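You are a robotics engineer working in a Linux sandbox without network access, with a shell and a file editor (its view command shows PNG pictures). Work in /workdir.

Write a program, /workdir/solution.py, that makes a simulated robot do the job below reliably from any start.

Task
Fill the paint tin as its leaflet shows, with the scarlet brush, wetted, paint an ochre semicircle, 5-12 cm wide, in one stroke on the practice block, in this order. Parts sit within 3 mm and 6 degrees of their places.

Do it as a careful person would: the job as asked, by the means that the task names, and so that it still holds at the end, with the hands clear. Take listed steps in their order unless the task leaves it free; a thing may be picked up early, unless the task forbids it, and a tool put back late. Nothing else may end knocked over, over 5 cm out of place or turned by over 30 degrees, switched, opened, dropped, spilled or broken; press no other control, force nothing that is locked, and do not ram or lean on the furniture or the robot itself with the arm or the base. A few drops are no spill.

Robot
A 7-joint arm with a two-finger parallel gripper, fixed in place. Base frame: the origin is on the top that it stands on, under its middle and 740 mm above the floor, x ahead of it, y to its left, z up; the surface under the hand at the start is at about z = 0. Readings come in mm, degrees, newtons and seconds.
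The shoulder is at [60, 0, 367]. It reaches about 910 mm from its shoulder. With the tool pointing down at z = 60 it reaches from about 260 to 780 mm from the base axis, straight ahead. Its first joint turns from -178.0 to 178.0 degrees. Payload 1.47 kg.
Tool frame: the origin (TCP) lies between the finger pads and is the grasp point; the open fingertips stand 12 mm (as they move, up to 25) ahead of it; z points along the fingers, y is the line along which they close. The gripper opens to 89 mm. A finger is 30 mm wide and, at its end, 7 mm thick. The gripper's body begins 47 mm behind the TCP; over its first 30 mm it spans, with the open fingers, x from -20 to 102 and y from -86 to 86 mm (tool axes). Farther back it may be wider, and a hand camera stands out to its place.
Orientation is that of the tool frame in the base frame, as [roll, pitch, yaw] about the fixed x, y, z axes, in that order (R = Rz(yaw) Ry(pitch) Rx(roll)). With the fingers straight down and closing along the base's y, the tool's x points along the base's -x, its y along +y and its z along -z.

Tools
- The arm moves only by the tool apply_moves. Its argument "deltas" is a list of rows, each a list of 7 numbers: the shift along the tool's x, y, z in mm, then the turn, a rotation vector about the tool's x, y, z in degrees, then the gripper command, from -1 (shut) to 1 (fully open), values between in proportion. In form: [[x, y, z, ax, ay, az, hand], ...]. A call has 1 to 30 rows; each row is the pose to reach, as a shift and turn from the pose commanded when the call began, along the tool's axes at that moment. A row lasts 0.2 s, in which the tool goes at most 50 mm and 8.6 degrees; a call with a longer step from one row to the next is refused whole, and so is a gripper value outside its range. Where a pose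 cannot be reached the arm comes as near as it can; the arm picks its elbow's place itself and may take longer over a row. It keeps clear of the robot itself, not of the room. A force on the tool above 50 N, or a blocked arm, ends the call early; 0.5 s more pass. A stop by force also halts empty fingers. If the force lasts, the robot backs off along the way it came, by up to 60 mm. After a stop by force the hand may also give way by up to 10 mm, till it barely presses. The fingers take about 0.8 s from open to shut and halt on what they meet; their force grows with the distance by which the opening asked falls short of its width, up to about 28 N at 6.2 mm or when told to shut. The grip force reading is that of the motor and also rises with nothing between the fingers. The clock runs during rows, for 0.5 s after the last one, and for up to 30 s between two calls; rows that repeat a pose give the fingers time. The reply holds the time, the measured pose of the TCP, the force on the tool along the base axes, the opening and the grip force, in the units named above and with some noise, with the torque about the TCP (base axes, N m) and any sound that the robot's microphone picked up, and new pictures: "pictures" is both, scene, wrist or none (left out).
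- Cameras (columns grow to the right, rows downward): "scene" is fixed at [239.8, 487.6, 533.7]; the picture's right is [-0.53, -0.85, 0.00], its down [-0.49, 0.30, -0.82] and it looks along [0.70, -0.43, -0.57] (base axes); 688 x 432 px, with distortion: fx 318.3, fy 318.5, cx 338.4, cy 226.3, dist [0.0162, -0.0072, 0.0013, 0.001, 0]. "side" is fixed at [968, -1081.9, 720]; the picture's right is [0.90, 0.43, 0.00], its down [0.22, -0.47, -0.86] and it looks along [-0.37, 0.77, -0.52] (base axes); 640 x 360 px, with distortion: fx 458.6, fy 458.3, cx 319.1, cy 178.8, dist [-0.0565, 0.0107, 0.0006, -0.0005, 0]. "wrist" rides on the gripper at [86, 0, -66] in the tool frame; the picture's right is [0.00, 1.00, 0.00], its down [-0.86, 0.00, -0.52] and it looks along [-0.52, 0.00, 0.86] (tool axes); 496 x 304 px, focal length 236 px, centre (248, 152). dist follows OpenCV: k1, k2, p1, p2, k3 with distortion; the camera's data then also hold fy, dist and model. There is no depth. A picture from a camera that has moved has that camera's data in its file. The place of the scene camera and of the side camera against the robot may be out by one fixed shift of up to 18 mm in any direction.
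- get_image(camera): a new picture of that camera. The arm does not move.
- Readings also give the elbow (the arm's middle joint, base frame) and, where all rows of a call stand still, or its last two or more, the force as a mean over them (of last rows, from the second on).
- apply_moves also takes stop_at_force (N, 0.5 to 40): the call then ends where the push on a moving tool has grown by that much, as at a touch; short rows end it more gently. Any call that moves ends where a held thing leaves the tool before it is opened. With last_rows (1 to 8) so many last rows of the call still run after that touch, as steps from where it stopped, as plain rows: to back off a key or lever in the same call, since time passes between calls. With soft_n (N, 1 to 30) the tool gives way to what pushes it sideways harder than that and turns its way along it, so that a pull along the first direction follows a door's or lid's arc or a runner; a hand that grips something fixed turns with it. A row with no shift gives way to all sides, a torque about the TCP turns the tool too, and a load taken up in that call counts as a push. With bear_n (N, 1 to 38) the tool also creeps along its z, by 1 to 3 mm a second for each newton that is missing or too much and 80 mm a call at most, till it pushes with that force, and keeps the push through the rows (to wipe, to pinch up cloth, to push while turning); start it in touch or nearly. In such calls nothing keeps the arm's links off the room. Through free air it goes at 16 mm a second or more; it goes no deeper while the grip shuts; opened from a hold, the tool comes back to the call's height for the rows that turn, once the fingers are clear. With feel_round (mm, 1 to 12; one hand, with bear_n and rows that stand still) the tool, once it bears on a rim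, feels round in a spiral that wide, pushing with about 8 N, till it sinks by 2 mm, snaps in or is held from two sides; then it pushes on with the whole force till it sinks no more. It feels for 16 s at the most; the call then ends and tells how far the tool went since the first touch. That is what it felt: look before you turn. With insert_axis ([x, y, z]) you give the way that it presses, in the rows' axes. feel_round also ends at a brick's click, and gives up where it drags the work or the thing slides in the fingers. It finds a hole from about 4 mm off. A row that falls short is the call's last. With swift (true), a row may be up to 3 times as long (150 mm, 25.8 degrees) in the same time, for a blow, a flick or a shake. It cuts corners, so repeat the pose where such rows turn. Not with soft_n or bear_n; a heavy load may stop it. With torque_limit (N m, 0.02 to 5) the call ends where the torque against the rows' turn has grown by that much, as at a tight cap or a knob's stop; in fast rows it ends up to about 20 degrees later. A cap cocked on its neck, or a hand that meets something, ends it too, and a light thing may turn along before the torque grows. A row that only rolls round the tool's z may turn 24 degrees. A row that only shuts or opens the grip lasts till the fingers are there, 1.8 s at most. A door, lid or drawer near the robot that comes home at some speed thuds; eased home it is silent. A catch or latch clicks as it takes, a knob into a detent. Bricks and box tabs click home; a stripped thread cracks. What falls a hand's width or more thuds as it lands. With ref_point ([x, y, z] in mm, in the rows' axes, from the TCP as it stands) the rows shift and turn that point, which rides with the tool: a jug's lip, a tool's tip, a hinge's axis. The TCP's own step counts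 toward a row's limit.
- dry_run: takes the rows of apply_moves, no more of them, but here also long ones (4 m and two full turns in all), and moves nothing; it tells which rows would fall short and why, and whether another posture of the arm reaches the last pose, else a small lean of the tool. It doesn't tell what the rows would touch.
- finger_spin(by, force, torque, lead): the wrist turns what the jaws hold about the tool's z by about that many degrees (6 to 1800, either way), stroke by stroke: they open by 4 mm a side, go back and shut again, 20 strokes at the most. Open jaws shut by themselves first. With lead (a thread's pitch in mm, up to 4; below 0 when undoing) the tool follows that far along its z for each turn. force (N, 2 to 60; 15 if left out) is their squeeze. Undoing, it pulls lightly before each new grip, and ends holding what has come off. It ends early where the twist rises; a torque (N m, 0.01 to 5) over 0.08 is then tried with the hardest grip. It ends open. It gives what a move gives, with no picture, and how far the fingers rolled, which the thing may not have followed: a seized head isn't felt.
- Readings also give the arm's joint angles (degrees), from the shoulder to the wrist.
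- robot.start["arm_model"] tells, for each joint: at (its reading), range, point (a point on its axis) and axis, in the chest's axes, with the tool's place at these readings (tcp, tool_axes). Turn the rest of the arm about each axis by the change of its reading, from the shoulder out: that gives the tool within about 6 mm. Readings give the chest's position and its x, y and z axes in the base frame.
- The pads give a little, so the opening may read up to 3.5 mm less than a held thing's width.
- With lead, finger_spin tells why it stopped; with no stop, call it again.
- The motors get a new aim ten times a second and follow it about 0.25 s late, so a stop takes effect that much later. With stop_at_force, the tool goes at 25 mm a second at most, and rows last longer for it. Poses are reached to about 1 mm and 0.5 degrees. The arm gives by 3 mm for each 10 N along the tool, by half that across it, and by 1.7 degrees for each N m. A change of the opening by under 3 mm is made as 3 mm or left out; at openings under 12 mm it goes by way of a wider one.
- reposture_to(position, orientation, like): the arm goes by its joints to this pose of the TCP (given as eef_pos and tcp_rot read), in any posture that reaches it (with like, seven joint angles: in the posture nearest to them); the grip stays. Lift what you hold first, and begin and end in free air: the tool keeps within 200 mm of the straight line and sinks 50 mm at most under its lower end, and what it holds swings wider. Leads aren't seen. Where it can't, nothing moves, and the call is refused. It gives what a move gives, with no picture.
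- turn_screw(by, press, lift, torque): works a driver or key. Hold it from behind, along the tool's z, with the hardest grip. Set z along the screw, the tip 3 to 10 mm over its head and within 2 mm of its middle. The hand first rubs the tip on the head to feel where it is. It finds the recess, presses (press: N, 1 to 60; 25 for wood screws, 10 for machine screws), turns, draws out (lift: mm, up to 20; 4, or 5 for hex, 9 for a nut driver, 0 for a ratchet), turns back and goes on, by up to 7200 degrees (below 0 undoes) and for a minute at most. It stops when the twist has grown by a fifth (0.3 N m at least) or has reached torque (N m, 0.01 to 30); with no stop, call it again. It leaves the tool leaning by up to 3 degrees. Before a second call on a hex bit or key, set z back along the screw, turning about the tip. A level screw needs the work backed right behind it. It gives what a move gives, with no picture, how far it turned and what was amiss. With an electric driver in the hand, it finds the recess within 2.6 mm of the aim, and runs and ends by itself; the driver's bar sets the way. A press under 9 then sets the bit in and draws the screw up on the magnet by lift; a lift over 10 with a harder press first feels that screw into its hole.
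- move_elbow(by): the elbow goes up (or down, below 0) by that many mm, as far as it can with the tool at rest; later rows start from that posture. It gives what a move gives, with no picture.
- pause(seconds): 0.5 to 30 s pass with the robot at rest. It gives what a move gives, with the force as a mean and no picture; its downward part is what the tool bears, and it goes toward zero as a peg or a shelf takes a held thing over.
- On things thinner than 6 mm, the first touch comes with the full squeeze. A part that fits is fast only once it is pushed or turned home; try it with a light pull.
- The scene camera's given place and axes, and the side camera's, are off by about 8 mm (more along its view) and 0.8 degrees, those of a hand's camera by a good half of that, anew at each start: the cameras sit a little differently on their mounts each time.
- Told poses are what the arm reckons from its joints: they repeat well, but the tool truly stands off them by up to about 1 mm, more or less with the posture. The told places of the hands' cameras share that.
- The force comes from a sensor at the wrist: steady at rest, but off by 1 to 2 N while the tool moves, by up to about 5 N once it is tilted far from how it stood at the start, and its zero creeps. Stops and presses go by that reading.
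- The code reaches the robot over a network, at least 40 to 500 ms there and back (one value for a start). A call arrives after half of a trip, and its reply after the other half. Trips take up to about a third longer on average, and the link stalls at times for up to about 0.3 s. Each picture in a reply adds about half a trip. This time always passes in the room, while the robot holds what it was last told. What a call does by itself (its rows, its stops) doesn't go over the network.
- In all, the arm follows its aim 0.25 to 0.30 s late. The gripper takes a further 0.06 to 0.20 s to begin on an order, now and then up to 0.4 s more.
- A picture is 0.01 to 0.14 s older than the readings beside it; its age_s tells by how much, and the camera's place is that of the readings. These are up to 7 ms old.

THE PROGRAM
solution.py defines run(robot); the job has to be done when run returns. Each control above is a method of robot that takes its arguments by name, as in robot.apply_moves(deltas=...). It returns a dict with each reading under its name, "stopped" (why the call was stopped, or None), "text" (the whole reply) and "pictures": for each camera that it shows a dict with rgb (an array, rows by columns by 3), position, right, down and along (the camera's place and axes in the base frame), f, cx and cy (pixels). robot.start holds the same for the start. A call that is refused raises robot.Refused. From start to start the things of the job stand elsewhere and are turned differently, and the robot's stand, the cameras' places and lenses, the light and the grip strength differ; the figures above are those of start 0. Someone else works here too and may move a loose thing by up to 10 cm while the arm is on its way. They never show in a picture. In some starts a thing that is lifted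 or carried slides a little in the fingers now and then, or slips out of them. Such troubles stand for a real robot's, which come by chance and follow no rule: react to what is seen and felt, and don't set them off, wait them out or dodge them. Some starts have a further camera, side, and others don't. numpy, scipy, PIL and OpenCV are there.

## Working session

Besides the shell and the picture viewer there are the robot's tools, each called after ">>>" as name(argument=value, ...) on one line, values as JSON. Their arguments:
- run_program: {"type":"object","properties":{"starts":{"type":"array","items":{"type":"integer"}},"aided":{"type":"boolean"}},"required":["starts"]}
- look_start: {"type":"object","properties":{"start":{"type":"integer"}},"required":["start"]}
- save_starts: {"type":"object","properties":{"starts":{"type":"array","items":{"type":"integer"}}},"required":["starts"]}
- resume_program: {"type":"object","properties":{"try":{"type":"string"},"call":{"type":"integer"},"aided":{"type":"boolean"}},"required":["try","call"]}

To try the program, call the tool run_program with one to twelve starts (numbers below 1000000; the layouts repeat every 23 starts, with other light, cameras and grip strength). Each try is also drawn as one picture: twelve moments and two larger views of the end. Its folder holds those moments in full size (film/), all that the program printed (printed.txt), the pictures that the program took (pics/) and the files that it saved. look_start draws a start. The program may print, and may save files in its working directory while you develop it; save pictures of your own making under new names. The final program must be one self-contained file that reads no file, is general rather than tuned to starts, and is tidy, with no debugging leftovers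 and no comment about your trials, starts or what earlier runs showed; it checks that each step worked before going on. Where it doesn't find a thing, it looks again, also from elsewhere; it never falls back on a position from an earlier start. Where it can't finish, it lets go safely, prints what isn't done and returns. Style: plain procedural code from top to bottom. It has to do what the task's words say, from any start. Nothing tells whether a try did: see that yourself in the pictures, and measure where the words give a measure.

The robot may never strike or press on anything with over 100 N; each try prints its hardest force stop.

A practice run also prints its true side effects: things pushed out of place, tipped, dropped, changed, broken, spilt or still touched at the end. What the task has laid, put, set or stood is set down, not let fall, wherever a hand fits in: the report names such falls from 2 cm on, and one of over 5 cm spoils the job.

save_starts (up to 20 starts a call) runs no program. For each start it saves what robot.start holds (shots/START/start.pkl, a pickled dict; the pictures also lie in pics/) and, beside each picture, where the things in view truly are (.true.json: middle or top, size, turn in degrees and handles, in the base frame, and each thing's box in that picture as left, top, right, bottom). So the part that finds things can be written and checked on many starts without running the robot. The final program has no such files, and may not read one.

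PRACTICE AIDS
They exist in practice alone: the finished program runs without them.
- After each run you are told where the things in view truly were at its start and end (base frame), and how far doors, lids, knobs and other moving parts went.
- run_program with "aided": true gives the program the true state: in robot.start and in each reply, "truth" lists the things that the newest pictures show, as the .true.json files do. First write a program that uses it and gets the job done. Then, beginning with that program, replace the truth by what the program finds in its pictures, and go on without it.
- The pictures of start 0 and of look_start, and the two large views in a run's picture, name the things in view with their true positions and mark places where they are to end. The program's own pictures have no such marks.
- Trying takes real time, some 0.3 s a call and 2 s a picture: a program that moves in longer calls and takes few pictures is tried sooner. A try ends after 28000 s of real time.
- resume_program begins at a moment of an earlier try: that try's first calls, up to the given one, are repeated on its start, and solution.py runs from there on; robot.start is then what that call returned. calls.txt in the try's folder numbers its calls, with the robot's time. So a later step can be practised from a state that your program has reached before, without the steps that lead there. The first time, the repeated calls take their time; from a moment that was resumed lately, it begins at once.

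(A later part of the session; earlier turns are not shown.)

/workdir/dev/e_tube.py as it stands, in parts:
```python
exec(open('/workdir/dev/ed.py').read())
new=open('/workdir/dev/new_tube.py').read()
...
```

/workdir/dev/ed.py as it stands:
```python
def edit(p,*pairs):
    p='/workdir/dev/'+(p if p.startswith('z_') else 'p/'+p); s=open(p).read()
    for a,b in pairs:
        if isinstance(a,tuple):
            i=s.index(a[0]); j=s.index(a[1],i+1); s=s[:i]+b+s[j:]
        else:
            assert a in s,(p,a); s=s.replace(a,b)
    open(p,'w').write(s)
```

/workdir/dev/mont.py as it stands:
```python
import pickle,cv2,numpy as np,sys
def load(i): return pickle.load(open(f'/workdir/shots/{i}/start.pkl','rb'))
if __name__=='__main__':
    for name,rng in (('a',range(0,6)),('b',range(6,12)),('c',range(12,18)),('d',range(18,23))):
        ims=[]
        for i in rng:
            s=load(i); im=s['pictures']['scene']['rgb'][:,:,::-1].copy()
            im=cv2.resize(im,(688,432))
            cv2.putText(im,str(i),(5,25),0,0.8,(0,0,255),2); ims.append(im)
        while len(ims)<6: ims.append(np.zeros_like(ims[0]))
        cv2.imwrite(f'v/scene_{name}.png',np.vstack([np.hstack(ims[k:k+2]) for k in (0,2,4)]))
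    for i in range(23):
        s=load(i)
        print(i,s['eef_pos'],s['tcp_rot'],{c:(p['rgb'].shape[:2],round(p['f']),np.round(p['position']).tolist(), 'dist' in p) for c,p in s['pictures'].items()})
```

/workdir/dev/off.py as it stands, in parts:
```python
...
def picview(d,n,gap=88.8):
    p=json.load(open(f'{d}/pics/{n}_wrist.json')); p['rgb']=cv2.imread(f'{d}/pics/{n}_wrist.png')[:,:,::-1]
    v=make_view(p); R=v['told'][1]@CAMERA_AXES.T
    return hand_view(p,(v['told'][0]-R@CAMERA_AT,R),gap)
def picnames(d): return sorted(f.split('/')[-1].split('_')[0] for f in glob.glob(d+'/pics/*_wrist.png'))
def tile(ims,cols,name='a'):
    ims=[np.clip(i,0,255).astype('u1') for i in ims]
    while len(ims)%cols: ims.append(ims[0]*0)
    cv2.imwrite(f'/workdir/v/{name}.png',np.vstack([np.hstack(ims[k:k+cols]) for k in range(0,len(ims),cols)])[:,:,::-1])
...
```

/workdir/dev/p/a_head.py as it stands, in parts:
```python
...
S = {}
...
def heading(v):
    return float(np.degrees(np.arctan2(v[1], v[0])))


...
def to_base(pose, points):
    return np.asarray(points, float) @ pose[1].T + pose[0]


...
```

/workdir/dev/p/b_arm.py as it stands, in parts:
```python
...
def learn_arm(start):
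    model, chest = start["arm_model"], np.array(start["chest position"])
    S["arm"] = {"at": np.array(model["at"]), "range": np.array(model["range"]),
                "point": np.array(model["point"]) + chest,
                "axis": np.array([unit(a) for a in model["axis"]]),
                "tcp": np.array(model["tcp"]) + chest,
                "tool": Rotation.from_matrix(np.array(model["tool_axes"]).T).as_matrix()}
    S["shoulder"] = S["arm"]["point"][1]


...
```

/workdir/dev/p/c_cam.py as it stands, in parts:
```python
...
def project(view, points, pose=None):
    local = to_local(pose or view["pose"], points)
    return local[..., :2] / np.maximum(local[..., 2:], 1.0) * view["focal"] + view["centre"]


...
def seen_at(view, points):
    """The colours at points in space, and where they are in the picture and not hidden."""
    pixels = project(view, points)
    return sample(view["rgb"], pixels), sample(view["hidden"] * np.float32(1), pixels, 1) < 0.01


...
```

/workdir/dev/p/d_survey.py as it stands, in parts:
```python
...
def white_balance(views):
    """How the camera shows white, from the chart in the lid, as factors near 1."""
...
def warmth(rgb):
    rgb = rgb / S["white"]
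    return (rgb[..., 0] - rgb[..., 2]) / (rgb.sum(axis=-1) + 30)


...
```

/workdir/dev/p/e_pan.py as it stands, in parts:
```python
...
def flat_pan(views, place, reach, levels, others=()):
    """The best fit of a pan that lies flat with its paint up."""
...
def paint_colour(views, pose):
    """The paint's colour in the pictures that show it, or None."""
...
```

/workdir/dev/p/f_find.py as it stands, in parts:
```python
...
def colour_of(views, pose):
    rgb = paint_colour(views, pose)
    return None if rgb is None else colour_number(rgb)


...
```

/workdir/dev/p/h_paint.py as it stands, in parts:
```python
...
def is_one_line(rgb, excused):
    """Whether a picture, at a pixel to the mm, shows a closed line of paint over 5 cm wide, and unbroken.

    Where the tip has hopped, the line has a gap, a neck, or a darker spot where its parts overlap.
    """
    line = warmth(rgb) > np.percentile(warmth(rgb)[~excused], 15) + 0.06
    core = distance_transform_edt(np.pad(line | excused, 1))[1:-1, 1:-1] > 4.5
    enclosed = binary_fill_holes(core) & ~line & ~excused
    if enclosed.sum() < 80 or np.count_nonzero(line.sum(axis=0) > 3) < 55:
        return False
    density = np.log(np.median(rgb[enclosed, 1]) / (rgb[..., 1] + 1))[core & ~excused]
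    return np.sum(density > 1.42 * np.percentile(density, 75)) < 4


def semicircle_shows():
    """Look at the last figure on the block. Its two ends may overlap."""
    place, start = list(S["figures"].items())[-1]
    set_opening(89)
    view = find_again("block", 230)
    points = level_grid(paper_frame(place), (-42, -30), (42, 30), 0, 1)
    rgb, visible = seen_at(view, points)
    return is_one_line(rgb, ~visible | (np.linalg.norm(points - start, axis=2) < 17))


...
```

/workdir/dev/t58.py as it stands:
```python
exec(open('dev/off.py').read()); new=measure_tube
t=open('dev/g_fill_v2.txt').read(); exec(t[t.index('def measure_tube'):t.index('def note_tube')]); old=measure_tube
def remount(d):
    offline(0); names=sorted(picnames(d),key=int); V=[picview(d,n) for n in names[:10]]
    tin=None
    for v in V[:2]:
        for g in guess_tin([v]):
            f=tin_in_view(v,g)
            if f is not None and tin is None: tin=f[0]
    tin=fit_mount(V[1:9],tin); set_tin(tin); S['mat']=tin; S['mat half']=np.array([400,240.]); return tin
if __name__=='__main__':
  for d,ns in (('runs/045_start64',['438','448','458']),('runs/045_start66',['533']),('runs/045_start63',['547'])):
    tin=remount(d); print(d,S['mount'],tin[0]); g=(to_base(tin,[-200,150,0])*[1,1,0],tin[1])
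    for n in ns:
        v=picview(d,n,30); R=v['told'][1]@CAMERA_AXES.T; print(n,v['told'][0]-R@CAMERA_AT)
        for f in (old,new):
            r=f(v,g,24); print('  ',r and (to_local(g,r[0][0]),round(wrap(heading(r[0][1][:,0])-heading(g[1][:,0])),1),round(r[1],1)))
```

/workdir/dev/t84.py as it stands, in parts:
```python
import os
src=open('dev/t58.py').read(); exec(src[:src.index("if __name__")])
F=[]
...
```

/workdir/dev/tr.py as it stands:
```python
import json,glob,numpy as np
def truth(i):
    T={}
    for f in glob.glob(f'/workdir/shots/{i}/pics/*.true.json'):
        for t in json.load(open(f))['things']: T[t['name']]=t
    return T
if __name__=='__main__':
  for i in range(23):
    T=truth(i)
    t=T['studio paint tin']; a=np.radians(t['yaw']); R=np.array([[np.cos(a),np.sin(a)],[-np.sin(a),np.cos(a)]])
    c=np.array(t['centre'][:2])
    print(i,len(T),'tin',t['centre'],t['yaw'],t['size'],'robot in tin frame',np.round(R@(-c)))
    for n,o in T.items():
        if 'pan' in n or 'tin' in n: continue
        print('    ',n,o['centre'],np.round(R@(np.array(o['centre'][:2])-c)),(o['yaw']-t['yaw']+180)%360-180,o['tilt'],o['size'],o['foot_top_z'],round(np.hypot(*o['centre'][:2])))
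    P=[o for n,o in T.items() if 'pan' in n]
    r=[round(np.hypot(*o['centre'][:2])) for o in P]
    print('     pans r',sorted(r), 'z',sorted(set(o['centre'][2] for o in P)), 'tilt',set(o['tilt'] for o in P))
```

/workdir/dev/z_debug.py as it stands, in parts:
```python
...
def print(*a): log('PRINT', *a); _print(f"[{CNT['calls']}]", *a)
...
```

View /workdir/v/a.png

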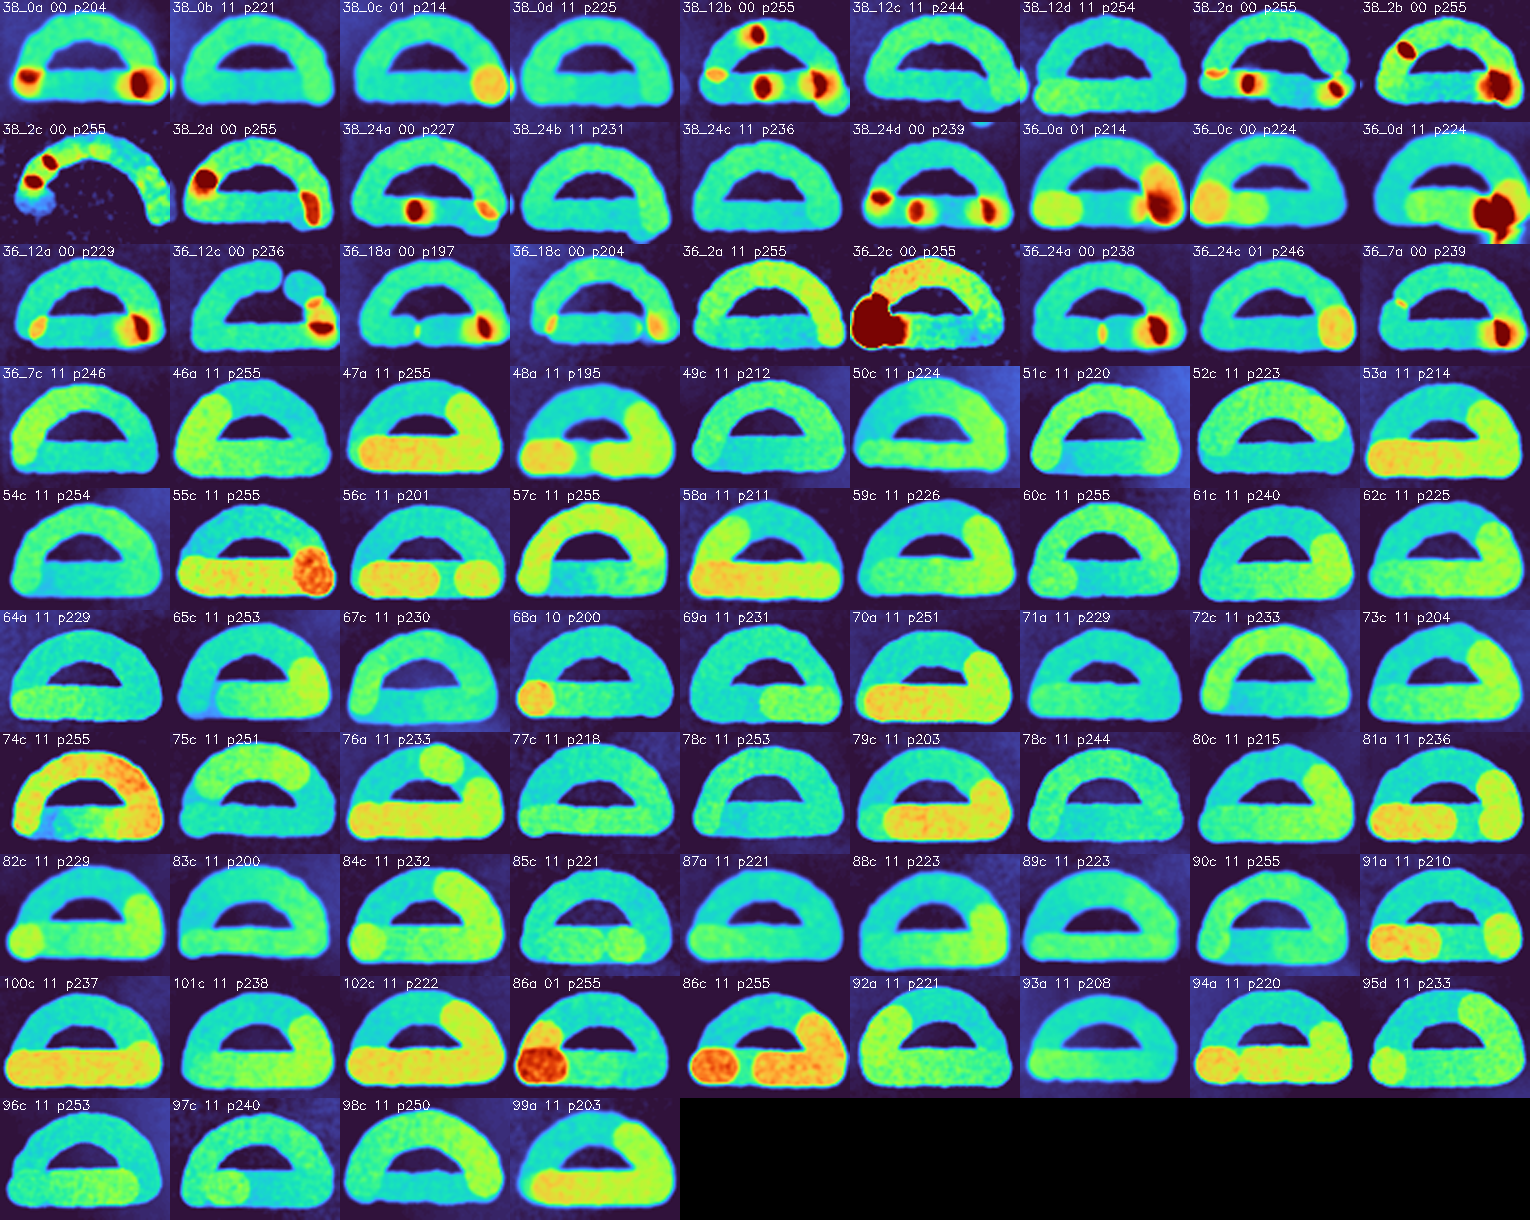

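```bash
cd /workdir && cat > dev/t86.py <<'EOF'
exec(open('dev/off.py').read())
F=pickle.load(open('dev/figs.pkl','rb'))
x,y=np.meshgrid(np.arange(-42,43),np.arange(-30,31)); out=[]
for name,rgb,vis,white in F:
    S['white']=white
    line=warmth(rgb)>np.percentile(warmth(rgb)[vis],15)+0.06
    core=distance_transform_edt(np.pad(line|~vis,1))[1:-1,1:-1]>4.5
    enclosed=binary_fill_holes(core)&~line&vis
    if enclosed.sum()<80: out.append(f'{name}:open'); continue
    dens=np.log(np.median(rgb[enclosed,1])/(cv2.blur(rgb[...,1],(2,2))*0+cv2.GaussianBlur(rgb[...,1],(0,0),0.6)+1)).astype('f4')
    r=[]
    for size in (9,11):
        broad=cv2.morphologyEx(dens,cv2.MORPH_OPEN,cv2.getStructuringElement(cv2.MORPH_ELLIPSE,(size,size)))
        peak=(dens-broad)/np.maximum(broad,np.median(dens[core]))
        a=np.sort(peak[core&vis])[-4]
        b=min(np.sort(peak[core&vis&(np.hypot(x-s,y+15)>17)])[-4] for s in (-30,30))
        r.append(f'{a:.2f}/{b:.2f}')
    out.append(f"{name}:{' '.join(r)}")
for k in range(0,len(out),5): print('   '.join(f'{o:28}' for o in out[k:k+5]))
EOF
python3 dev/t86.py
```

```text
38_0a:0.54/0.46 0.78/0.70      38_0b:0.12/0.12 0.14/0.14      38_0c:0.13/0.13 0.15/0.15      38_0d:0.14/0.12 0.15/0.12      38_12b:0.63/0.60 0.88/0.86  
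38_12c:0.17/0.17 0.19/0.19     38_12d:0.18/0.18 0.24/0.20     38_2a:1.10/0.81 1.16/1.12      38_2b:1.24/1.24 1.76/1.76      38_2c:open                  
38_2d:0.76/0.50 1.33/0.97      38_24a:0.92/0.38 0.99/0.75     38_24b:0.17/0.13 0.19/0.15     38_24c:0.15/0.14 0.15/0.14     38_24d:0.62/0.56 1.06/0.72  
36_0a:0.32/0.13 0.39/0.13      36_0c:open                     36_0d:0.48/0.14 0.61/0.16      36_12a:0.83/0.64 1.06/0.77     36_12c:open                 
36_18a:0.67/0.58 0.84/0.64     36_18c:0.87/0.53 0.93/0.72     36_2a:0.26/0.23 0.27/0.27      36_2c:0.70/0.70 0.89/0.89      36_24a:0.95/0.95 0.99/0.99  
36_24c:0.18/0.15 0.20/0.17     36_7a:0.62/0.58 0.73/0.61      36_7c:0.18/0.17 0.21/0.19      46a:0.22/0.17 0.24/0.21        47a:0.19/0.19 0.20/0.19     
48a:0.15/0.13 0.15/0.14        49c:0.24/0.19 0.27/0.19        50c:0.17/0.14 0.19/0.17        51c:0.18/0.17 0.19/0.18        52c:0.22/0.22 0.25/0.25     
53a:0.19/0.19 0.20/0.20        54c:0.15/0.14 0.16/0.15        55c:0.31/0.27 0.33/0.31        56c:0.21/0.19 0.25/0.21        57c:0.27/0.27 0.27/0.27     
58a:0.20/0.18 0.22/0.18        59c:0.19/0.18 0.20/0.19        60c:0.20/0.19 0.21/0.20        61c:0.20/0.19 0.22/0.20        62c:0.19/0.19 0.21/0.19     
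64a:0.24/0.22 0.26/0.24        65c:0.17/0.17 0.18/0.18        67c:0.17/0.17 0.20/0.18        68a:0.24/0.20 0.26/0.21        69a:0.25/0.19 0.26/0.21     
70a:0.25/0.25 0.25/0.25        71a:0.16/0.15 0.17/0.17        72c:0.16/0.16 0.19/0.19        73c:0.20/0.16 0.20/0.17        74c:0.23/0.22 0.24/0.23     
75c:0.17/0.17 0.18/0.18        76a:0.17/0.16 0.21/0.21        77c:0.21/0.19 0.24/0.22        78c:0.27/0.21 0.30/0.26        79c:0.22/0.22 0.26/0.26     
78c:0.27/0.25 0.30/0.29        80c:0.19/0.16 0.20/0.20        81a:0.25/0.20 0.26/0.21        82c:0.15/0.15 0.20/0.20        83c:0.16/0.13 0.17/0.15     
84c:0.21/0.19 0.22/0.19        85c:0.22/0.22 0.26/0.25        87a:0.15/0.12 0.15/0.14        88c:0.15/0.14 0.15/0.15        89c:0.13/0.12 0.15/0.14     
90c:0.25/0.18 0.26/0.22        91a:0.32/0.25 0.34/0.27        100c:0.18/0.17 0.22/0.19       101c:0.20/0.20 0.20/0.20       102c:0.18/0.15 0.19/0.17    
86a:0.23/0.21 0.25/0.22        86c:0.21/0.20 0.22/0.20        92a:0.23/0.22 0.26/0.26        93a:0.12/0.11 0.14/0.14        94a:0.25/0.20 0.26/0.21     
95d:0.25/0.23 0.28/0.24        96c:0.21/0.21 0.25/0.23        97c:0.29/0.29 0.30/0.30        98c:0.19/0.19 0.21/0.21        99a:0.15/0.15 0.17/0.17     
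```

```bash
cd /workdir && python3 - <<'EOF'
exec(open('/workdir/dev/ed.py').read())
edit('h_paint.py',
('or a darker spot where its parts overlap.','or a narrow dark spot where its parts overlap.'),
(('    density = np.log(np.median(rgb[enclosed, 1])','def semicircle_shows'),
'''    density = np.log(np.median(rgb[enclosed, 1]) / (cv2.GaussianBlur(rgb[..., 1], (0, 0), 0.6) + 1))
    broad = cv2.morphologyEx(density, cv2.MORPH_OPEN, cv2.getStructuringElement(cv2.MORPH_ELLIPSE, (11, 11)))
    spots = density - broad > 0.47 * np.maximum(broad, np.median(density[core & ~excused]))
    return np.sum(spots & core & ~excused) < 4


'''))
EOF
python3 - <<'EOF'
import os; os.chdir('/workdir')
exec(open('dev/off.py').read())
F=pickle.load(open('dev/figs.pkl','rb')); x,y=np.meshgrid(np.arange(-42,43),np.arange(-30,31)); bad=[]
for name,rgb,vis,white in F:
    S['white']=white
    r=[int(is_one_line(rgb,~vis|(np.hypot(x-s,y+15)<17))) for s in (-30,30)]
    if r!=[1,1]: bad.append(f'{name}:{r[0]}{r[1]}')
print(bad)
EOF
cat dev/p/f_find.py; python3 - <<'EOF'
L=[l.split() for l in open('/workdir/runs/074_start86/calls.txt') if l[0].isdigit()]
print(len(L)); import glob
print(len(glob.glob('/workdir/runs/074_start86/pics/*_wrist.png')))
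EOF
```

```text
['38_0a:00', '38_12b:00', '38_2a:00', '38_2b:00', '38_2c:00', '38_2d:00', '38_24a:00', '38_24d:00', '36_0c:00', '36_0d:01', '36_12a:00', '36_12c:00', '36_18a:00', '36_18c:00', '36_2c:00', '36_24a:00', '36_7a:00']
# ---------------------------------------------------------------- finding pans

def colour_number(rgb):
    """Which of the leaflet's colours a paint has."""
    red, green, blue = rgb = rgb / S["white"]
    chroma, hue = np.ptp(rgb), heading([red - (green + blue) / 2, 0.866 * (green - blue)])
    if chroma < np.interp(rgb.min(), [100, 150], [16, 45]):
        return WHITE if rgb.max() > 155 else BLACK
    if chroma < 75 and rgb.max() < 190 and -10 < hue < 40:
        return UMBER
    return int(np.abs(wrap(HUES - hue)).argmin())


def colour_of(views, pose):
    rgb = paint_colour(views, pose)
    return None if rgb is None else colour_number(rgb)


def levels_near(place, reach):
    """The heights of the surfaces within reach of a place."""
    levels = set()
    for point in place + grid_points((-reach, 0, reach), (-reach, 0, reach), (0,)) @ S["mat"][1].T:
        if on_tin(point):
            levels |= {CHART_TOP} if to_local(S["tin"], point)[1] > 62 else {WELL_FLOOR, TRAY_TOP}
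        elif on_block(point):
            levels.add(PAPER_TOP)
        else:
            levels.add(MAT_TOP if on_mat(point) else 0.0)
    return sorted(levels)


def well_pose(i):
    return to_base(S["tin"], [*WELLS[i], WELL_FLOOR + PAN[2]]), S["tin"][1]


def known_pans(place, distance):
    """The poses of the loose and the seated pans within a distance of a place, the nearest first."""
    poses = [pan["pose"] for pan in S["pans"]] + [well_pose(i) for i in S["seated"]]
    poses.sort(key=lambda pose: np.linalg.norm((pose[0] - place)[:2]))
    return [pose for pose in poses if np.linalg.norm((pose[0] - place)[:2]) < distance]


def known_colours():
    return [pan["colour"] for pan in S["pans"]] + list(S["seated"])


def note_pan(pose, colour):
    pan = {"pose": pose, "colour": colour, "box": f"pan {next(S['numbers'])}", "unmoved": False}
    S["pans"].append(pan)
    add_box(pan["box"], pose, PAN, 1.0)
    return pan


def forget_pan(pan):
    S["pans"] = [other for other in S["pans"] if other is not pan]
    drop_box(pan["box"])


def is_upright(pose):
    """Tell the white pan from one that lies upside down, by how high the lettering on its side is."""
    across = pose[1][:, 0] * np.sign(pose[1][:, 0] @ (pose[0] - S["shoulder"]))
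    view = look_at(pose[0], 150, 1.5 * across - UP)
    side = np.sign((view["pose"][0] - pose[0]) @ pose[1][:, 0]) * PAN[0]
    run, heights = np.arange(-12, 12.1, 0.25), np.arange(-4, 4.1, 0.25)
    shade = seen_at(view, to_base(pose, grid_points((side,), run, heights)))[0].min(axis=1).reshape(len(run), -1)
    roughness = np.abs(shade - gaussian_filter1d(shade, 6, axis=0))[16:-16].mean(axis=0) / (shade.mean(axis=0) + 1)
    return heights[roughness.argmax()] > 0


def fit_any_way(views, place, reach, levels, others=()):
    """The best of the flat and the leaning fits, as (score, pose); a pan is taken to be right side up."""
    score, pose = max((any_pan(views, place, reach, levels, others) for _ in range(2)), key=lambda fit: fit[0])
    if tilt_of(pose) > 135:
        pose = pose[0], pose[1] @ about_y(180)
    flat = flat_pan(views, pose[0], 3.2, levels, others)
    return flat if flat[0] > 0.95 * score or tilt_of(pose) < 9 and flat[0] > 30 else (score, pose)


def unclear_pan(views, place, levels):
    """The pose of a pan that lies on another one, or on white with only a faint outline to show; else None."""
    levels, others = levels + [level + 2 * PAN[2] for level in levels], known_pans(place, 60)
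    fits = flat_pan(views, place, 19, levels, others), fit_any_way(views, place, 19, levels, others)
    for score, pose in sorted(fits, key=lambda fit: -fit[0]):
        outline, colour = pan_scores(views, pose[0][None], pose[1][None], 0.6)[0, 0], colour_of(views, pose)
        if (score > 68 or outline > 18 and on_white(pose[0])) and (colour == WHITE or colour not in known_colours()):
            return pose
    return None


def examine(place):
    """Look closely at a place and note the new pan that lies there, if there is one."""
    levels, outward = levels_near(place, 26), heading(place - S["shoulder"])
    place = np.array([place[0], place[1], max(levels) + PAN[2]])
    slants = [about_z(outward + aside) @ [0.6, 0, -1] for aside in (0, 120, 240)]
    views = [look_at(place, 165, slants[0])]
    score, pose = flat_pan(views, place, 11, levels)
    if score < 100 or len(levels) > 1 or known_pans(pose[0], 10):
        least = 20 if on_white(place) else 34
        if score < least and any_pan(views, place, 11, levels)[0] < least:
            return None
        views += [look_at(place, 165, slant) for slant in slants[1:]]
        score, pose = fit_any_way(views, place, 11, levels)
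    if score < 38 + 10 * (tilt_of(pose) > 45 and on_tin(pose[0])) or known_pans(pose[0], 10):
        pose = unclear_pan(views, place, levels)
        if pose is None:
            return None
    colour = colour_of(views, pose)
    if colour == WHITE and tilt_of(pose) < 1 and not is_upright(pose):
        pose, colour = (pose[0], pose[1] @ about_y(180)), None
    return note_pan(pose, colour)


def examine_spots(spots, enough, apart=20):
    """Examine in turn the likely places that lie apart from the known pans, until enough() holds."""
    for spot in spots:
        if enough():
            break
        if not known_pans(spot, apart):
            try:
                examine(spot)
            except Trouble as trouble:
                print(f"A place could not be examined: {trouble}")
    return enough()


def look_round(place):
    """Examine a place, and whatever else stands out near it."""
    examine(place)
    spots = loose_spots([look_at(place * [1, 1, 0], 220)])
    examine_spots([spot for spot in spots if np.linalg.norm((spot - place)[:2]) < 90][:3], lambda: False)


def pan_for(i):
    """The loose pan of a colour, or else one whose colour is in doubt, or None."""
    wanted = [pan for pan in S["pans"] if pan["colour"] == i]
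    doubtful = [pan for pan in S["pans"] if pan["colour"] is None or known_colours().count(pan["colour"]) > 1]
    return (wanted[::-1] + sorted(doubtful, key=lambda pan: -tilt_of(pan["pose"])) + [None])[0]


def search_for_pans(enough):
    """Go over the bench again, from where the hand is outwards, until enough() holds."""
    here = tool_pose()[0]
    for before in sorted(S["survey"], key=lambda view: np.linalg.norm(on_level(view, view["centre"], 0) - here)):
        travel(before["posture"])
        if examine_spots(new_spots(before, look())[:5], enough):
            return
    if examine_spots(loose_spots(survey(240, S["tin"][1] @ [0, 0.35, -1]))[:30], enough):
        return
    if not examine_spots([pose[0] for pose in known_pans(here, 1000)], enough, 0):
        raise Trouble("a pan was not found")


def check_pan(pan, view):
    """Measure a pan again from just above it; where it does not show, look at the place more closely."""
    centre, R = pan["pose"]
    foot = centre - UP * (np.abs(R[2]) @ PAN)
    if tilt_of(pan["pose"]) < 1 and unit(view["pose"][0] - centre)[2] > 0.5:
        score, pose = flat_pan([view], centre, 4.8, [foot[2]])
        pose = pose[0], pose[1] @ about_z(180 * (pose[1][:, 0] @ R[:, 0] < 0))
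        same = colour_of([view], pose) in (pan["colour"], WHITE, None)
    else:
        score, seen = search_pan([view], foot[None], R[None], np.array([1, 1, 0.3, 2, 2, 2]), [(1, 80, 0.6)] * 4)
        pose, same = pan["pose"], np.linalg.norm(seen[0] - centre) < 4
    if score >= 34 and same:
        pan["pose"] = pose
        add_box(pan["box"], pose, PAN, 1.0)
    elif not pan["unmoved"]:
        forget_pan(pan)
        again = examine(centre)
        if again is not None:
            again["unmoved"] = np.linalg.norm(again["pose"][0] - centre) < 3 and again["colour"] == pan["colour"]
        raise Trouble("the pan did not show as it was")


1473
432
```

View /workdir/runs/074_start86/film.png

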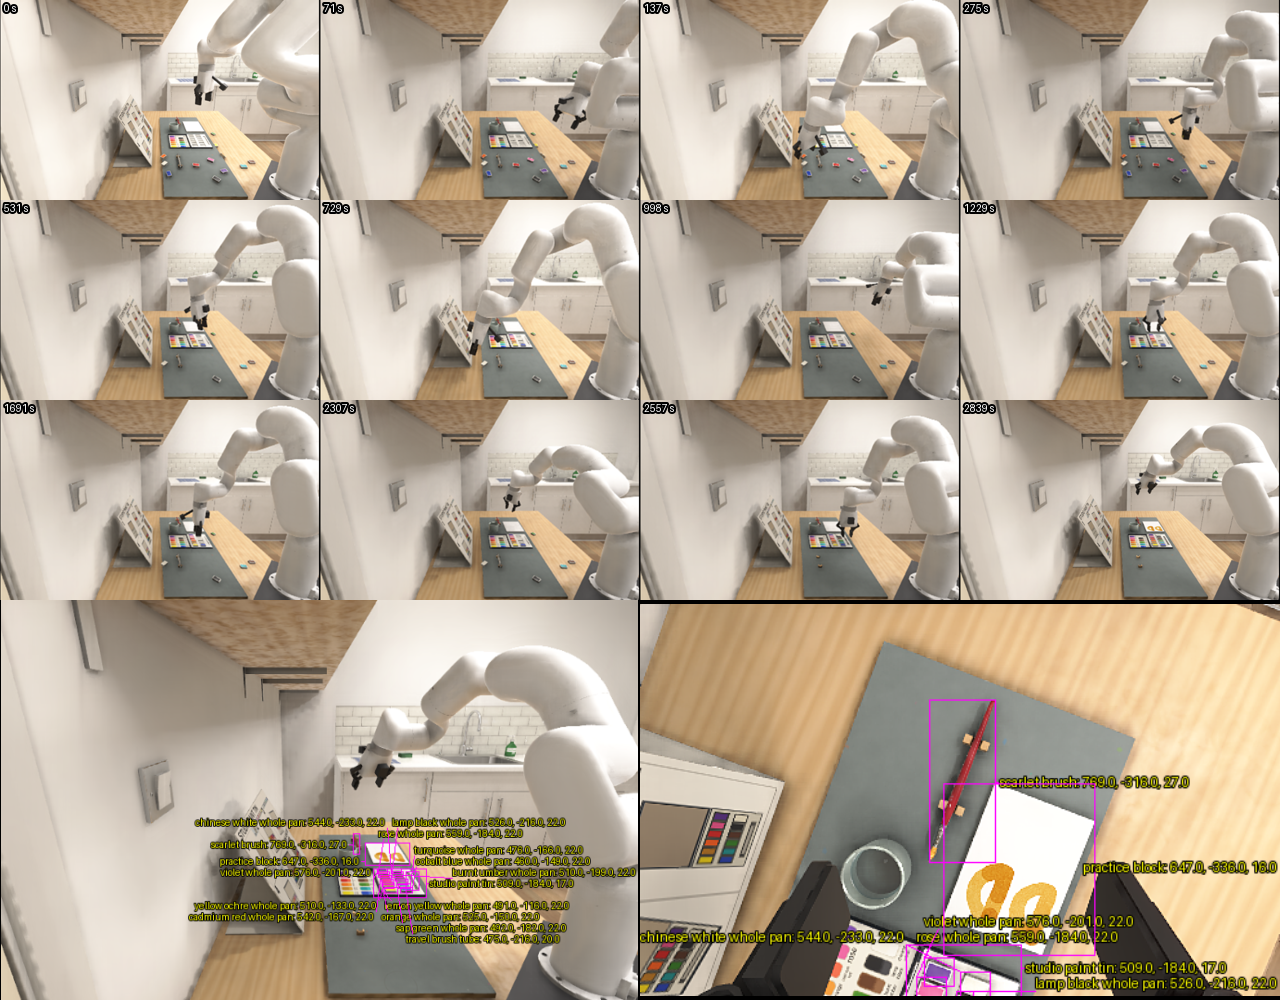

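```bash
cd /workdir && cat dev/p/e_pan.py; cat > dev/t87.py <<'EOF'
src=open('dev/t58.py').read(); exec(src[:src.index("if __name__")])
d='runs/074_start86'; tin=remount(d); names=sorted(picnames(d),key=int)
S['white']=white_balance([picview(d,k) for k in names[9:22]]); print(S['white'])
S['mat']=(to_base(tin,[0,75,0]),tin[1]); S['mat half']=np.array([400,160.])
ims=[]
for place in ([236,-140,5.5],):
    place=np.array(place,float)
    for nm in names:
        p=json.load(open(f'{d}/pics/{nm}_wrist.json'))
        if np.linalg.norm(np.array(p['position'])-place)>260: continue
        v=picview(d,nm); px=project(v,place)
        if not seen_at(v,place[None])[1][0]: continue
        s,pose=flat_pan([v],place,11,[0.0]); c=paint_colour([v],pose)
        print(nm,round(np.linalg.norm(v['pose'][0]-place)),px.round(),round(s,1),pose[0].round(1),round(heading(pose[1][:,0])),c,colour_of([v],pose))
        im=cv2.getRectSubPix(v['rgb'],(90,90),tuple(map(float,px))); im=cv2.resize(im,None,fx=2,fy=2); cv2.putText(im,nm,(2,14),0,.5,(0,0,255)); ims.append(im)
tile(ims[:32],8)
EOF
python3 dev/t87.py
```

```text
# ---------------------------------------------------------------- seeing pans

def pan_edges():
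    """Short pieces of the edges that show on a pan: (middle, step, normal, other normal, kind, weight).

    A pan's frame has x across, y along and z out of the paint. A piece borders the face with the first
    normal, which lies to the left of its step. The kinds are 0 for the box's own edges, 1 for the
    lettering on the long sides, and 2 for the paint and the stripe of its colour.
    """
    x, y, z = np.eye(3)
    patches = [(z * PAN[2], z, x * PAINT[0], y * PAINT[1], 2, -1.0)]
    for side in (1, -1):
        patches += [(side * z * PAN[2], side * z, x * PAN[0], y * PAN[1], 0, 1.0),
                    (side * y * PAN[1], side * y, x * PAN[0], z * PAN[2], 0, 1.0),
                    (side * x * PAN[0], side * x, y * PAN[1], z * PAN[2], 0, 1.0),
                    (side * x * PAN[0] + z * LETTERING, side * x, y * 9, z * 1.2, 1, -0.35),
                    (side * x * PAN[0] + z * STRIPE, side * x, y * 12.5, z * 1.2, 2, -0.7)]
    pieces = []
    for centre, normal, first, second, kind, weight in patches:
        for across, along in ((first, second), (second, first)):
            count = int(round(np.linalg.norm(along) / 2.8))
            for side, k in itertools.product((1, -1), range(count)):
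                outward = unit(across) * side
                if kind or np.abs(normal).argmax() > np.abs(outward).argmax():
                    pieces.append((centre + side * across + along * ((2 * k + 1) / count - 1),
                                   np.cross(normal, outward) * 2 * np.linalg.norm(along) / count,
                                   normal, outward * (kind == 0), kind, weight))
    return [np.array(column, np.float32) for column in zip(*pieces)]


def slopes(view, blur):
    """How the picture's whiteness changes from pixel to pixel; nothing changes where it is hidden."""
    if blur not in view.setdefault("slopes", {}):
        rgb = view["rgb"] / S["white"]
        white = np.sqrt(np.maximum(1.3 * rgb.min(axis=2) - 0.3 * rgb.max(axis=2), 0) + 15)
        white = cv2.GaussianBlur(white, (0, 0), blur)
        rise = np.dstack(np.gradient(white)[::-1]) * (1 - view["hidden"][..., None]) * (0.9 + 0.9 * blur)
        view["slopes"][blur] = rise.astype(np.float32)
    return view["slopes"][blur]


def pan_scores(views, centres, turns, blur):
    """For many poses, how well the outline, the lettering and the coloured parts show in the pictures."""
    middle, step, normal, other, kind, weight = S["edges"]
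    scores = np.zeros((len(centres), 3), np.float32)
    lit = [np.clip(0.45 + 0.55 * turns[:, 2].astype(np.float32) @ n.T, 0.35, 1) for n in (normal, other)]
    pale_ground = on_white(centres)[:, None] * np.float32(0.5)
    lit = np.where(kind == 0, lit[0] - pale_ground, weight), lit[1] - pale_ground
    for view in views:
        axes = (view["pose"][1].T @ turns).astype(np.float32)
        x, y, z = np.moveaxis(axes @ middle.T + to_local(view["pose"], centres).astype(np.float32)[..., None], 1, 0)
        dx, dy, dz = np.moveaxis(axes @ step.T, 1, 0)
        u, v = x / z, y / z
        du, dv = dx - u * dz, dy - v * dz
        length = np.hypot(du, dv) + 1e-6
        near, far = (np.clip(-4 * (nx * u + ny * v + nz) - 0.2, 0, 1)
                     for n in (normal, other) for nx, ny, nz in [np.moveaxis(axes @ n.T, 1, 0)])
        rise = sample(slopes(view, blur), np.stack([u, v], axis=-1) * view["focal"] + view["centre"])
        seen = np.tanh((rise[..., 0] * dv - rise[..., 1] * du) / length / EDGE_CONTRAST)
        expected = near * lit[0] - far * lit[1]
        crease = near * far * np.maximum(0.6 - np.abs(expected), 0)
        evidence = (expected * seen + crease * np.abs(seen) - 0.25 * (np.abs(expected) + crease)) * length
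        scores += evidence @ (kind[:, None] == np.arange(3)).astype(np.float32)
    return scores / len(views)


def resting_centres(places, turns):
    """Pan centres for places (x, y, height of the lowest corner)."""
    return places + UP * (np.abs(turns[:, 2]) @ PAN)[:, None]


def search_pan(views, places, turns, play, rounds, others=()):
    """Improve many guesses by chance steps, keeping fewer each round: the best (score, pose).

    play is the size of the first steps in x, y and height, and in turn about the base's x, y and z.
    A guess does not count where one of the other pans is.
    """
    scale = float(np.mean([view["focal"][0] / np.linalg.norm(view["pose"][0] - places[0]) for view in views]))
    families = len(places)
    for kept, children, share in rounds:
        blur = round(max(0.6, 1.3 * scale * share), 1)
        centres = resting_centres(places, turns)
        parts = np.concatenate([pan_scores(views, centres[k:k + 2000], turns[k:k + 2000], blur)
                                for k in range(0, len(places), 2000)])
        scores = parts[:, 0] + parts[:, 1] + np.maximum(parts[:, 2], 0)
        for other in others:
            scores[np.all(np.abs(to_local(other, centres)) < PAN + [3, 3, 1.5], axis=1)] = -100
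        scores = scores.reshape(families, -1)
        best = np.argsort(-scores.max(axis=1))[:kept]
        best = best * scores.shape[1] + scores[best].argmax(axis=1)
        result = float(scores.max()), (centres[best[0]], turns[best[0]])
        steps = S["chance"].normal(size=(len(best), children, 6)) * play * share
        steps[:, 0] = 0
        places = (places[best, None] + steps[..., :3]).reshape(-1, 3)
        turns = Rotation.from_rotvec(steps[..., 3:].reshape(-1, 3), degrees=True).as_matrix() @ np.repeat(
            turns[best], children, axis=0)
        families = len(best)
    return result


def flat_pan(views, place, reach, levels, others=()):
    """The best fit of a pan that lies flat with its paint up."""
    spread = np.arange(-reach, reach + 0.1, 1.6)
    guesses = grid_points(spread, spread, levels, np.arange(0, 180, 10))
    turns = Rotation.from_euler("z", guesses[:, 3:], degrees=True).as_matrix()
    return search_pan(views, guesses[:, :3] + place * [1, 1, 0], turns, np.array([1, 1, 0, 0, 0, 5]),
                      [(30, 20, 1), (10, 30, 0.5), (4, 40, 0.25), (2, 40, 0.12), (1, 1, 0.1)], others)


def any_pan(views, place, reach, levels, others=()):
    """The best fit of a pan that lies or leans in any way."""
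    chance, count = S["chance"], 14000
    roll = chance.choice([0, 90, 180], count, p=[0.6, 0.25, 0.15])
    pitch = 90 * (chance.random(count) < 0.04)
    lean = chance.uniform(12, 48, count) * (chance.random(count) < np.where(roll == 0, 0.9, 0.4))
    towards, yaw = chance.uniform(0, 360, (2, count))
    turns = (Rotation.from_euler("ZXZ", np.c_[towards, lean, yaw], degrees=True)
             * Rotation.from_euler("XY", np.c_[pitch, roll], degrees=True)).as_matrix()
    places = np.c_[place[:2] + chance.normal(size=(count, 2)) * reach / 2, chance.choice(levels, count)]
    return search_pan(views, places, turns, np.array([1.1, 1.1, 0.8, 6, 6, 5]),
                      [(250, 14, 1), (120, 16, 0.9), (50, 24, 0.7), (20, 40, 0.5), (10, 60, 0.35), (5, 80, 0.25),
                       (2, 120, 0.15), (1, 150, 0.1), (1, 1, 0.1)], others)


def tilt_of(pose):
    return float(np.degrees(np.arccos(np.clip(pose[1][2, 2], -1, 1))))


def paint_colour(views, pose):
    """The paint's colour in the pictures that show it, or None."""
    spots = to_base(pose, grid_points(np.linspace(-5, 5, 4), np.linspace(-10, 10, 6), (PAN[2],)))
    colours = [np.median(rgb, axis=0) for view in views for rgb, visible in [seen_at(view, spots)]
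               if visible.all() and unit(view["pose"][0] - pose[0]) @ pose[1][:, 2] > 0.35]
    return min(colours, key=min, default=None)


[1.07 1.02 0.92]Traceback (most recent call last):
  File "/workdir/dev/t87.py", line 13, in <module>
    s,pose=flat_pan([v],place,11,[0.0]); c=paint_colour([v],pose)
           ~~~~~~~~^^^^^^^^^^^^^^^^^^^^
  File "/workdir/dev/p/e_pan.py", line 106, in flat_pan
    return search_pan(views, guesses[:, :3] + place * [1, 1, 0], turns, np.array([1, 1, 0, 0, 0, 5]),
                      [(30, 20, 1), (10, 30, 0.5), (4, 40, 0.25), (2, 40, 0.12), (1, 1, 0.1)], others)
  File "/workdir/dev/p/e_pan.py", line 83, in search_pan
    parts = np.concatenate([pan_scores(views, centres[k:k + 2000], turns[k:k + 2000], blur)
                            ~~~~~~~~~~^^^^^^^^^^^^^^^^^^^^^^^^^^^^^^^^^^^^^^^^^^^^^^^^^^^^^
  File "/workdir/dev/p/e_pan.py", line 47, in pan_scores
    pale_ground = on_white(centres)[:, None] * np.float32(0.5)
                  ~~~~~~~~^^^^^^^^^
  File "/workdir/dev/p/d_survey.py", line 128, in on_white
    return on_tin(points) | on_block(points)
                            ~~~~~~~~^^^^^^^^
  File "/workdir/dev/p/d_survey.py", line 124, in on_block
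    return np.all(np.abs(to_local(S["block"], points)[..., :2]) < BLOCK, axis=-1)
                                  ~^^^^^^^^^
KeyError: 'block'
```

```bash
cd /workdir && sed -i "s/^ims=\[\]/ims=[]; set_thing('block',(to_base(tin,[205,-10,0]),tin[1]))/" dev/t87.py && python3 dev/t87.py
```

```text
[1.07 1.02 0.92]
105 208 [20. 15.] 30.6 [ 235.9 -141.9    5.5] 133 None None
107 163 [255. 126.] 64.5 [ 236.2 -142.2    5.5] 133 [127.7  235.72 235.13] 7
111 167 [254. 136.] 91.3 [ 236.3 -140.9    5.5] 132 [ 57.73 163.95 163.56] 7
113 163 [245. 131.] 37.7 [ 235.3 -141.7    5.5] 132 [120.53 224.21 223.75] 7
130 153 [321.  33.] 125.0 [ 236.1 -141.7    5.5] 132 [ 71.22 180.33 180.7 ] 7
133 205 [263. 205.] 69.8 [ 236.6 -140.6    5.5] 132 [ 65.56 191.79 192.17] 7
136 167 [148.  93.] 106.5 [ 235.4 -141.3    5.5] 132 [ 88.38 205.87 206.46] 7
139 214 [ 89. 132.] 34.5 [ 235.7 -142.2    5.5] 132 [158.27 254.67 254.75] 7
151 171 [130.   3.] 40.2 [ 235.8 -142.     5.5] 133 None None
154 208 [384. 139.] 91.7 [ 235.6 -140.5    5.5] 131 [100.96 219.12 219.46] 7
156 229 [184. 205.] -0.6 [ 246.3 -153.7    5.5] 132 [253.59 231.22 182.25] 11
210 237 [234. 270.] 47.9 [ 235.  -140.9    5.5] 133 [125.54 243.73 244.07] 7
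227 219 [469. 150.] 67.4 [ 235.8 -139.9    5.5] 134 [ 90.79 241.28 241.28] 7
300 201 [437. 145.] 51.9 [ 235.  -141.8    5.5] 132 [111.79 230.53 230.24] 7
396 248 [188.  38.] 68.9 [ 236.2 -141.     5.5] 132 [138.39 250.33 249.31] 7
433 164 [252. 132.] 74.0 [ 236.2 -141.8    5.5] 132 [ 81.31 212.99 213.72] 7
435 164 [251. 131.] 74.3 [ 236.3 -141.     5.5] 132 [ 68.02 200.16 200.92] 7
438 163 [252. 130.] 12.1 [ 234.5 -142.2    5.5] 133 [132.92 250.98 250.79] 7
527 152 [321.  33.] 119.2 [ 236.2 -141.8    5.5] 132 [ 73.31 190.61 191.11] 7
530 205 [263. 206.] 58.5 [ 236.7 -140.7    5.5] 132 [ 70.95 204.82 204.89] 7
532 166 [148.  93.] 109.6 [ 235.5 -141.2    5.5] 132 [ 87.86 198.99 199.76] 7
608 251 [179.  35.] 70.2 [ 236.2 -141.     5.5] 132 [130.25 241.28 241.5 ] 7
650 164 [255. 131.] 75.8 [ 236.5 -142.     5.5] 132 [ 79.7  206.69 207.45] 7
652 166 [252. 134.] 83.5 [ 236.6 -140.8    5.5] 132 [ 62.33 180.32 180.75] 7
656 162 [249. 129.] 47.4 [ 235.3 -141.8    5.5] 132 [118.2  217.27 217.27] 7
754 152 [320.  33.] 113.5 [ 236.1 -141.7    5.5] 132 [ 73.28 186.2  186.46] 7
757 206 [262. 207.] 69.5 [ 236.6 -140.8    5.5] 132 [ 61.96 182.17 181.74] 7
759 166 [147.  93.] 101.3 [ 235.7 -141.2    5.5] 132 [ 91.89 208.76 209.91] 7
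827 251 [181.  35.] 90.6 [ 236.2 -141.1    5.5] 133 [119.6  219.81 219.69] 7
867 164 [255. 130.] 81.4 [ 236.3 -141.7    5.5] 132 [ 78.22 201.96 202.65] 7
869 165 [251. 133.] 72.2 [ 236.4 -140.7    5.5] 131 [ 74.88 209.52 210.2 ] 7
871 163 [249. 130.] 22.2 [ 235.5 -141.6    5.5] 132 [130.39 244.02 243.63] 7
960 153 [321.  33.] 127.7 [ 236.  -141.5    5.5] 132 [ 66.98 174.45 174.92] 7
963 206 [263. 205.] 71.6 [ 236.6 -140.6    5.5] 131 [ 63.34 181.34 181.18] 7
965 166 [148.  92.] 104.1 [ 235.4 -141.1    5.5] 132 [ 93.12 210.8  211.08] 7
1039 251 [180.  36.] 71.3 [ 236.1 -141.1    5.5] 131 [131.82 241.99 241.77] 7
1081 164 [255. 131.] 78.4 [ 236.4 -141.7    5.5] 132 [ 78.55 205.41 206.27] 7
1083 165 [252. 133.] 77.9 [ 236.6 -140.6    5.5] 132 [ 66.15 188.69 188.4 ] 7
1085 163 [250. 129.] 34.4 [ 235.2 -141.7    5.5] 132 [122.74 228.67 228.99] 7
1184 153 [320.  33.] 125.9 [ 236.2 -141.8    5.5] 132 [ 67.83 177.15 177.58] 7
1187 206 [262. 206.] 64.9 [ 236.6 -140.6    5.5] 132 [ 67.31 194.19 194.54] 7
1189 166 [147.  92.] 109.6 [ 235.5 -141.3    5.5] 132 [ 85.54 199.07 200.07] 7
1256 251 [179.  35.] 67.9 [ 236.3 -140.9    5.5] 132 [130.6  243.17 243.47] 7
1298 164 [256. 130.] 81.2 [ 236.5 -141.9    5.5] 132 [ 79.22 199.59 200.57] 7
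1300 165 [251. 134.] 81.8 [ 236.6 -141.     5.5] 132 [ 63.81 184.13 184.13] 7
1302 163 [249. 129.] 27.6 [ 234.6 -142.1    5.5] 132 [127.93 236.7  236.31] 7
1305 157 [249. 154.] 65.5 [ 235.4 -142.2    5.5] 132 [105.19 213.19 213.67] 7
1320 214 [367. 188.] -18.7 [ 225.1 -130.4    5.5] 39 None None
1322 213 [139. 192.] -19.2 [ 223.7 -127.6    5.5] 70 None None
1325 233 [272. 249.] 3.1 [ 223.4 -148.8    5.5] 60 [254.94 249.29 186.56] 11
1356 193 [169. 194.] 4.3 [ 235.7 -147.4    5.5] 22 [254.6  219.03 160.65] 1
```

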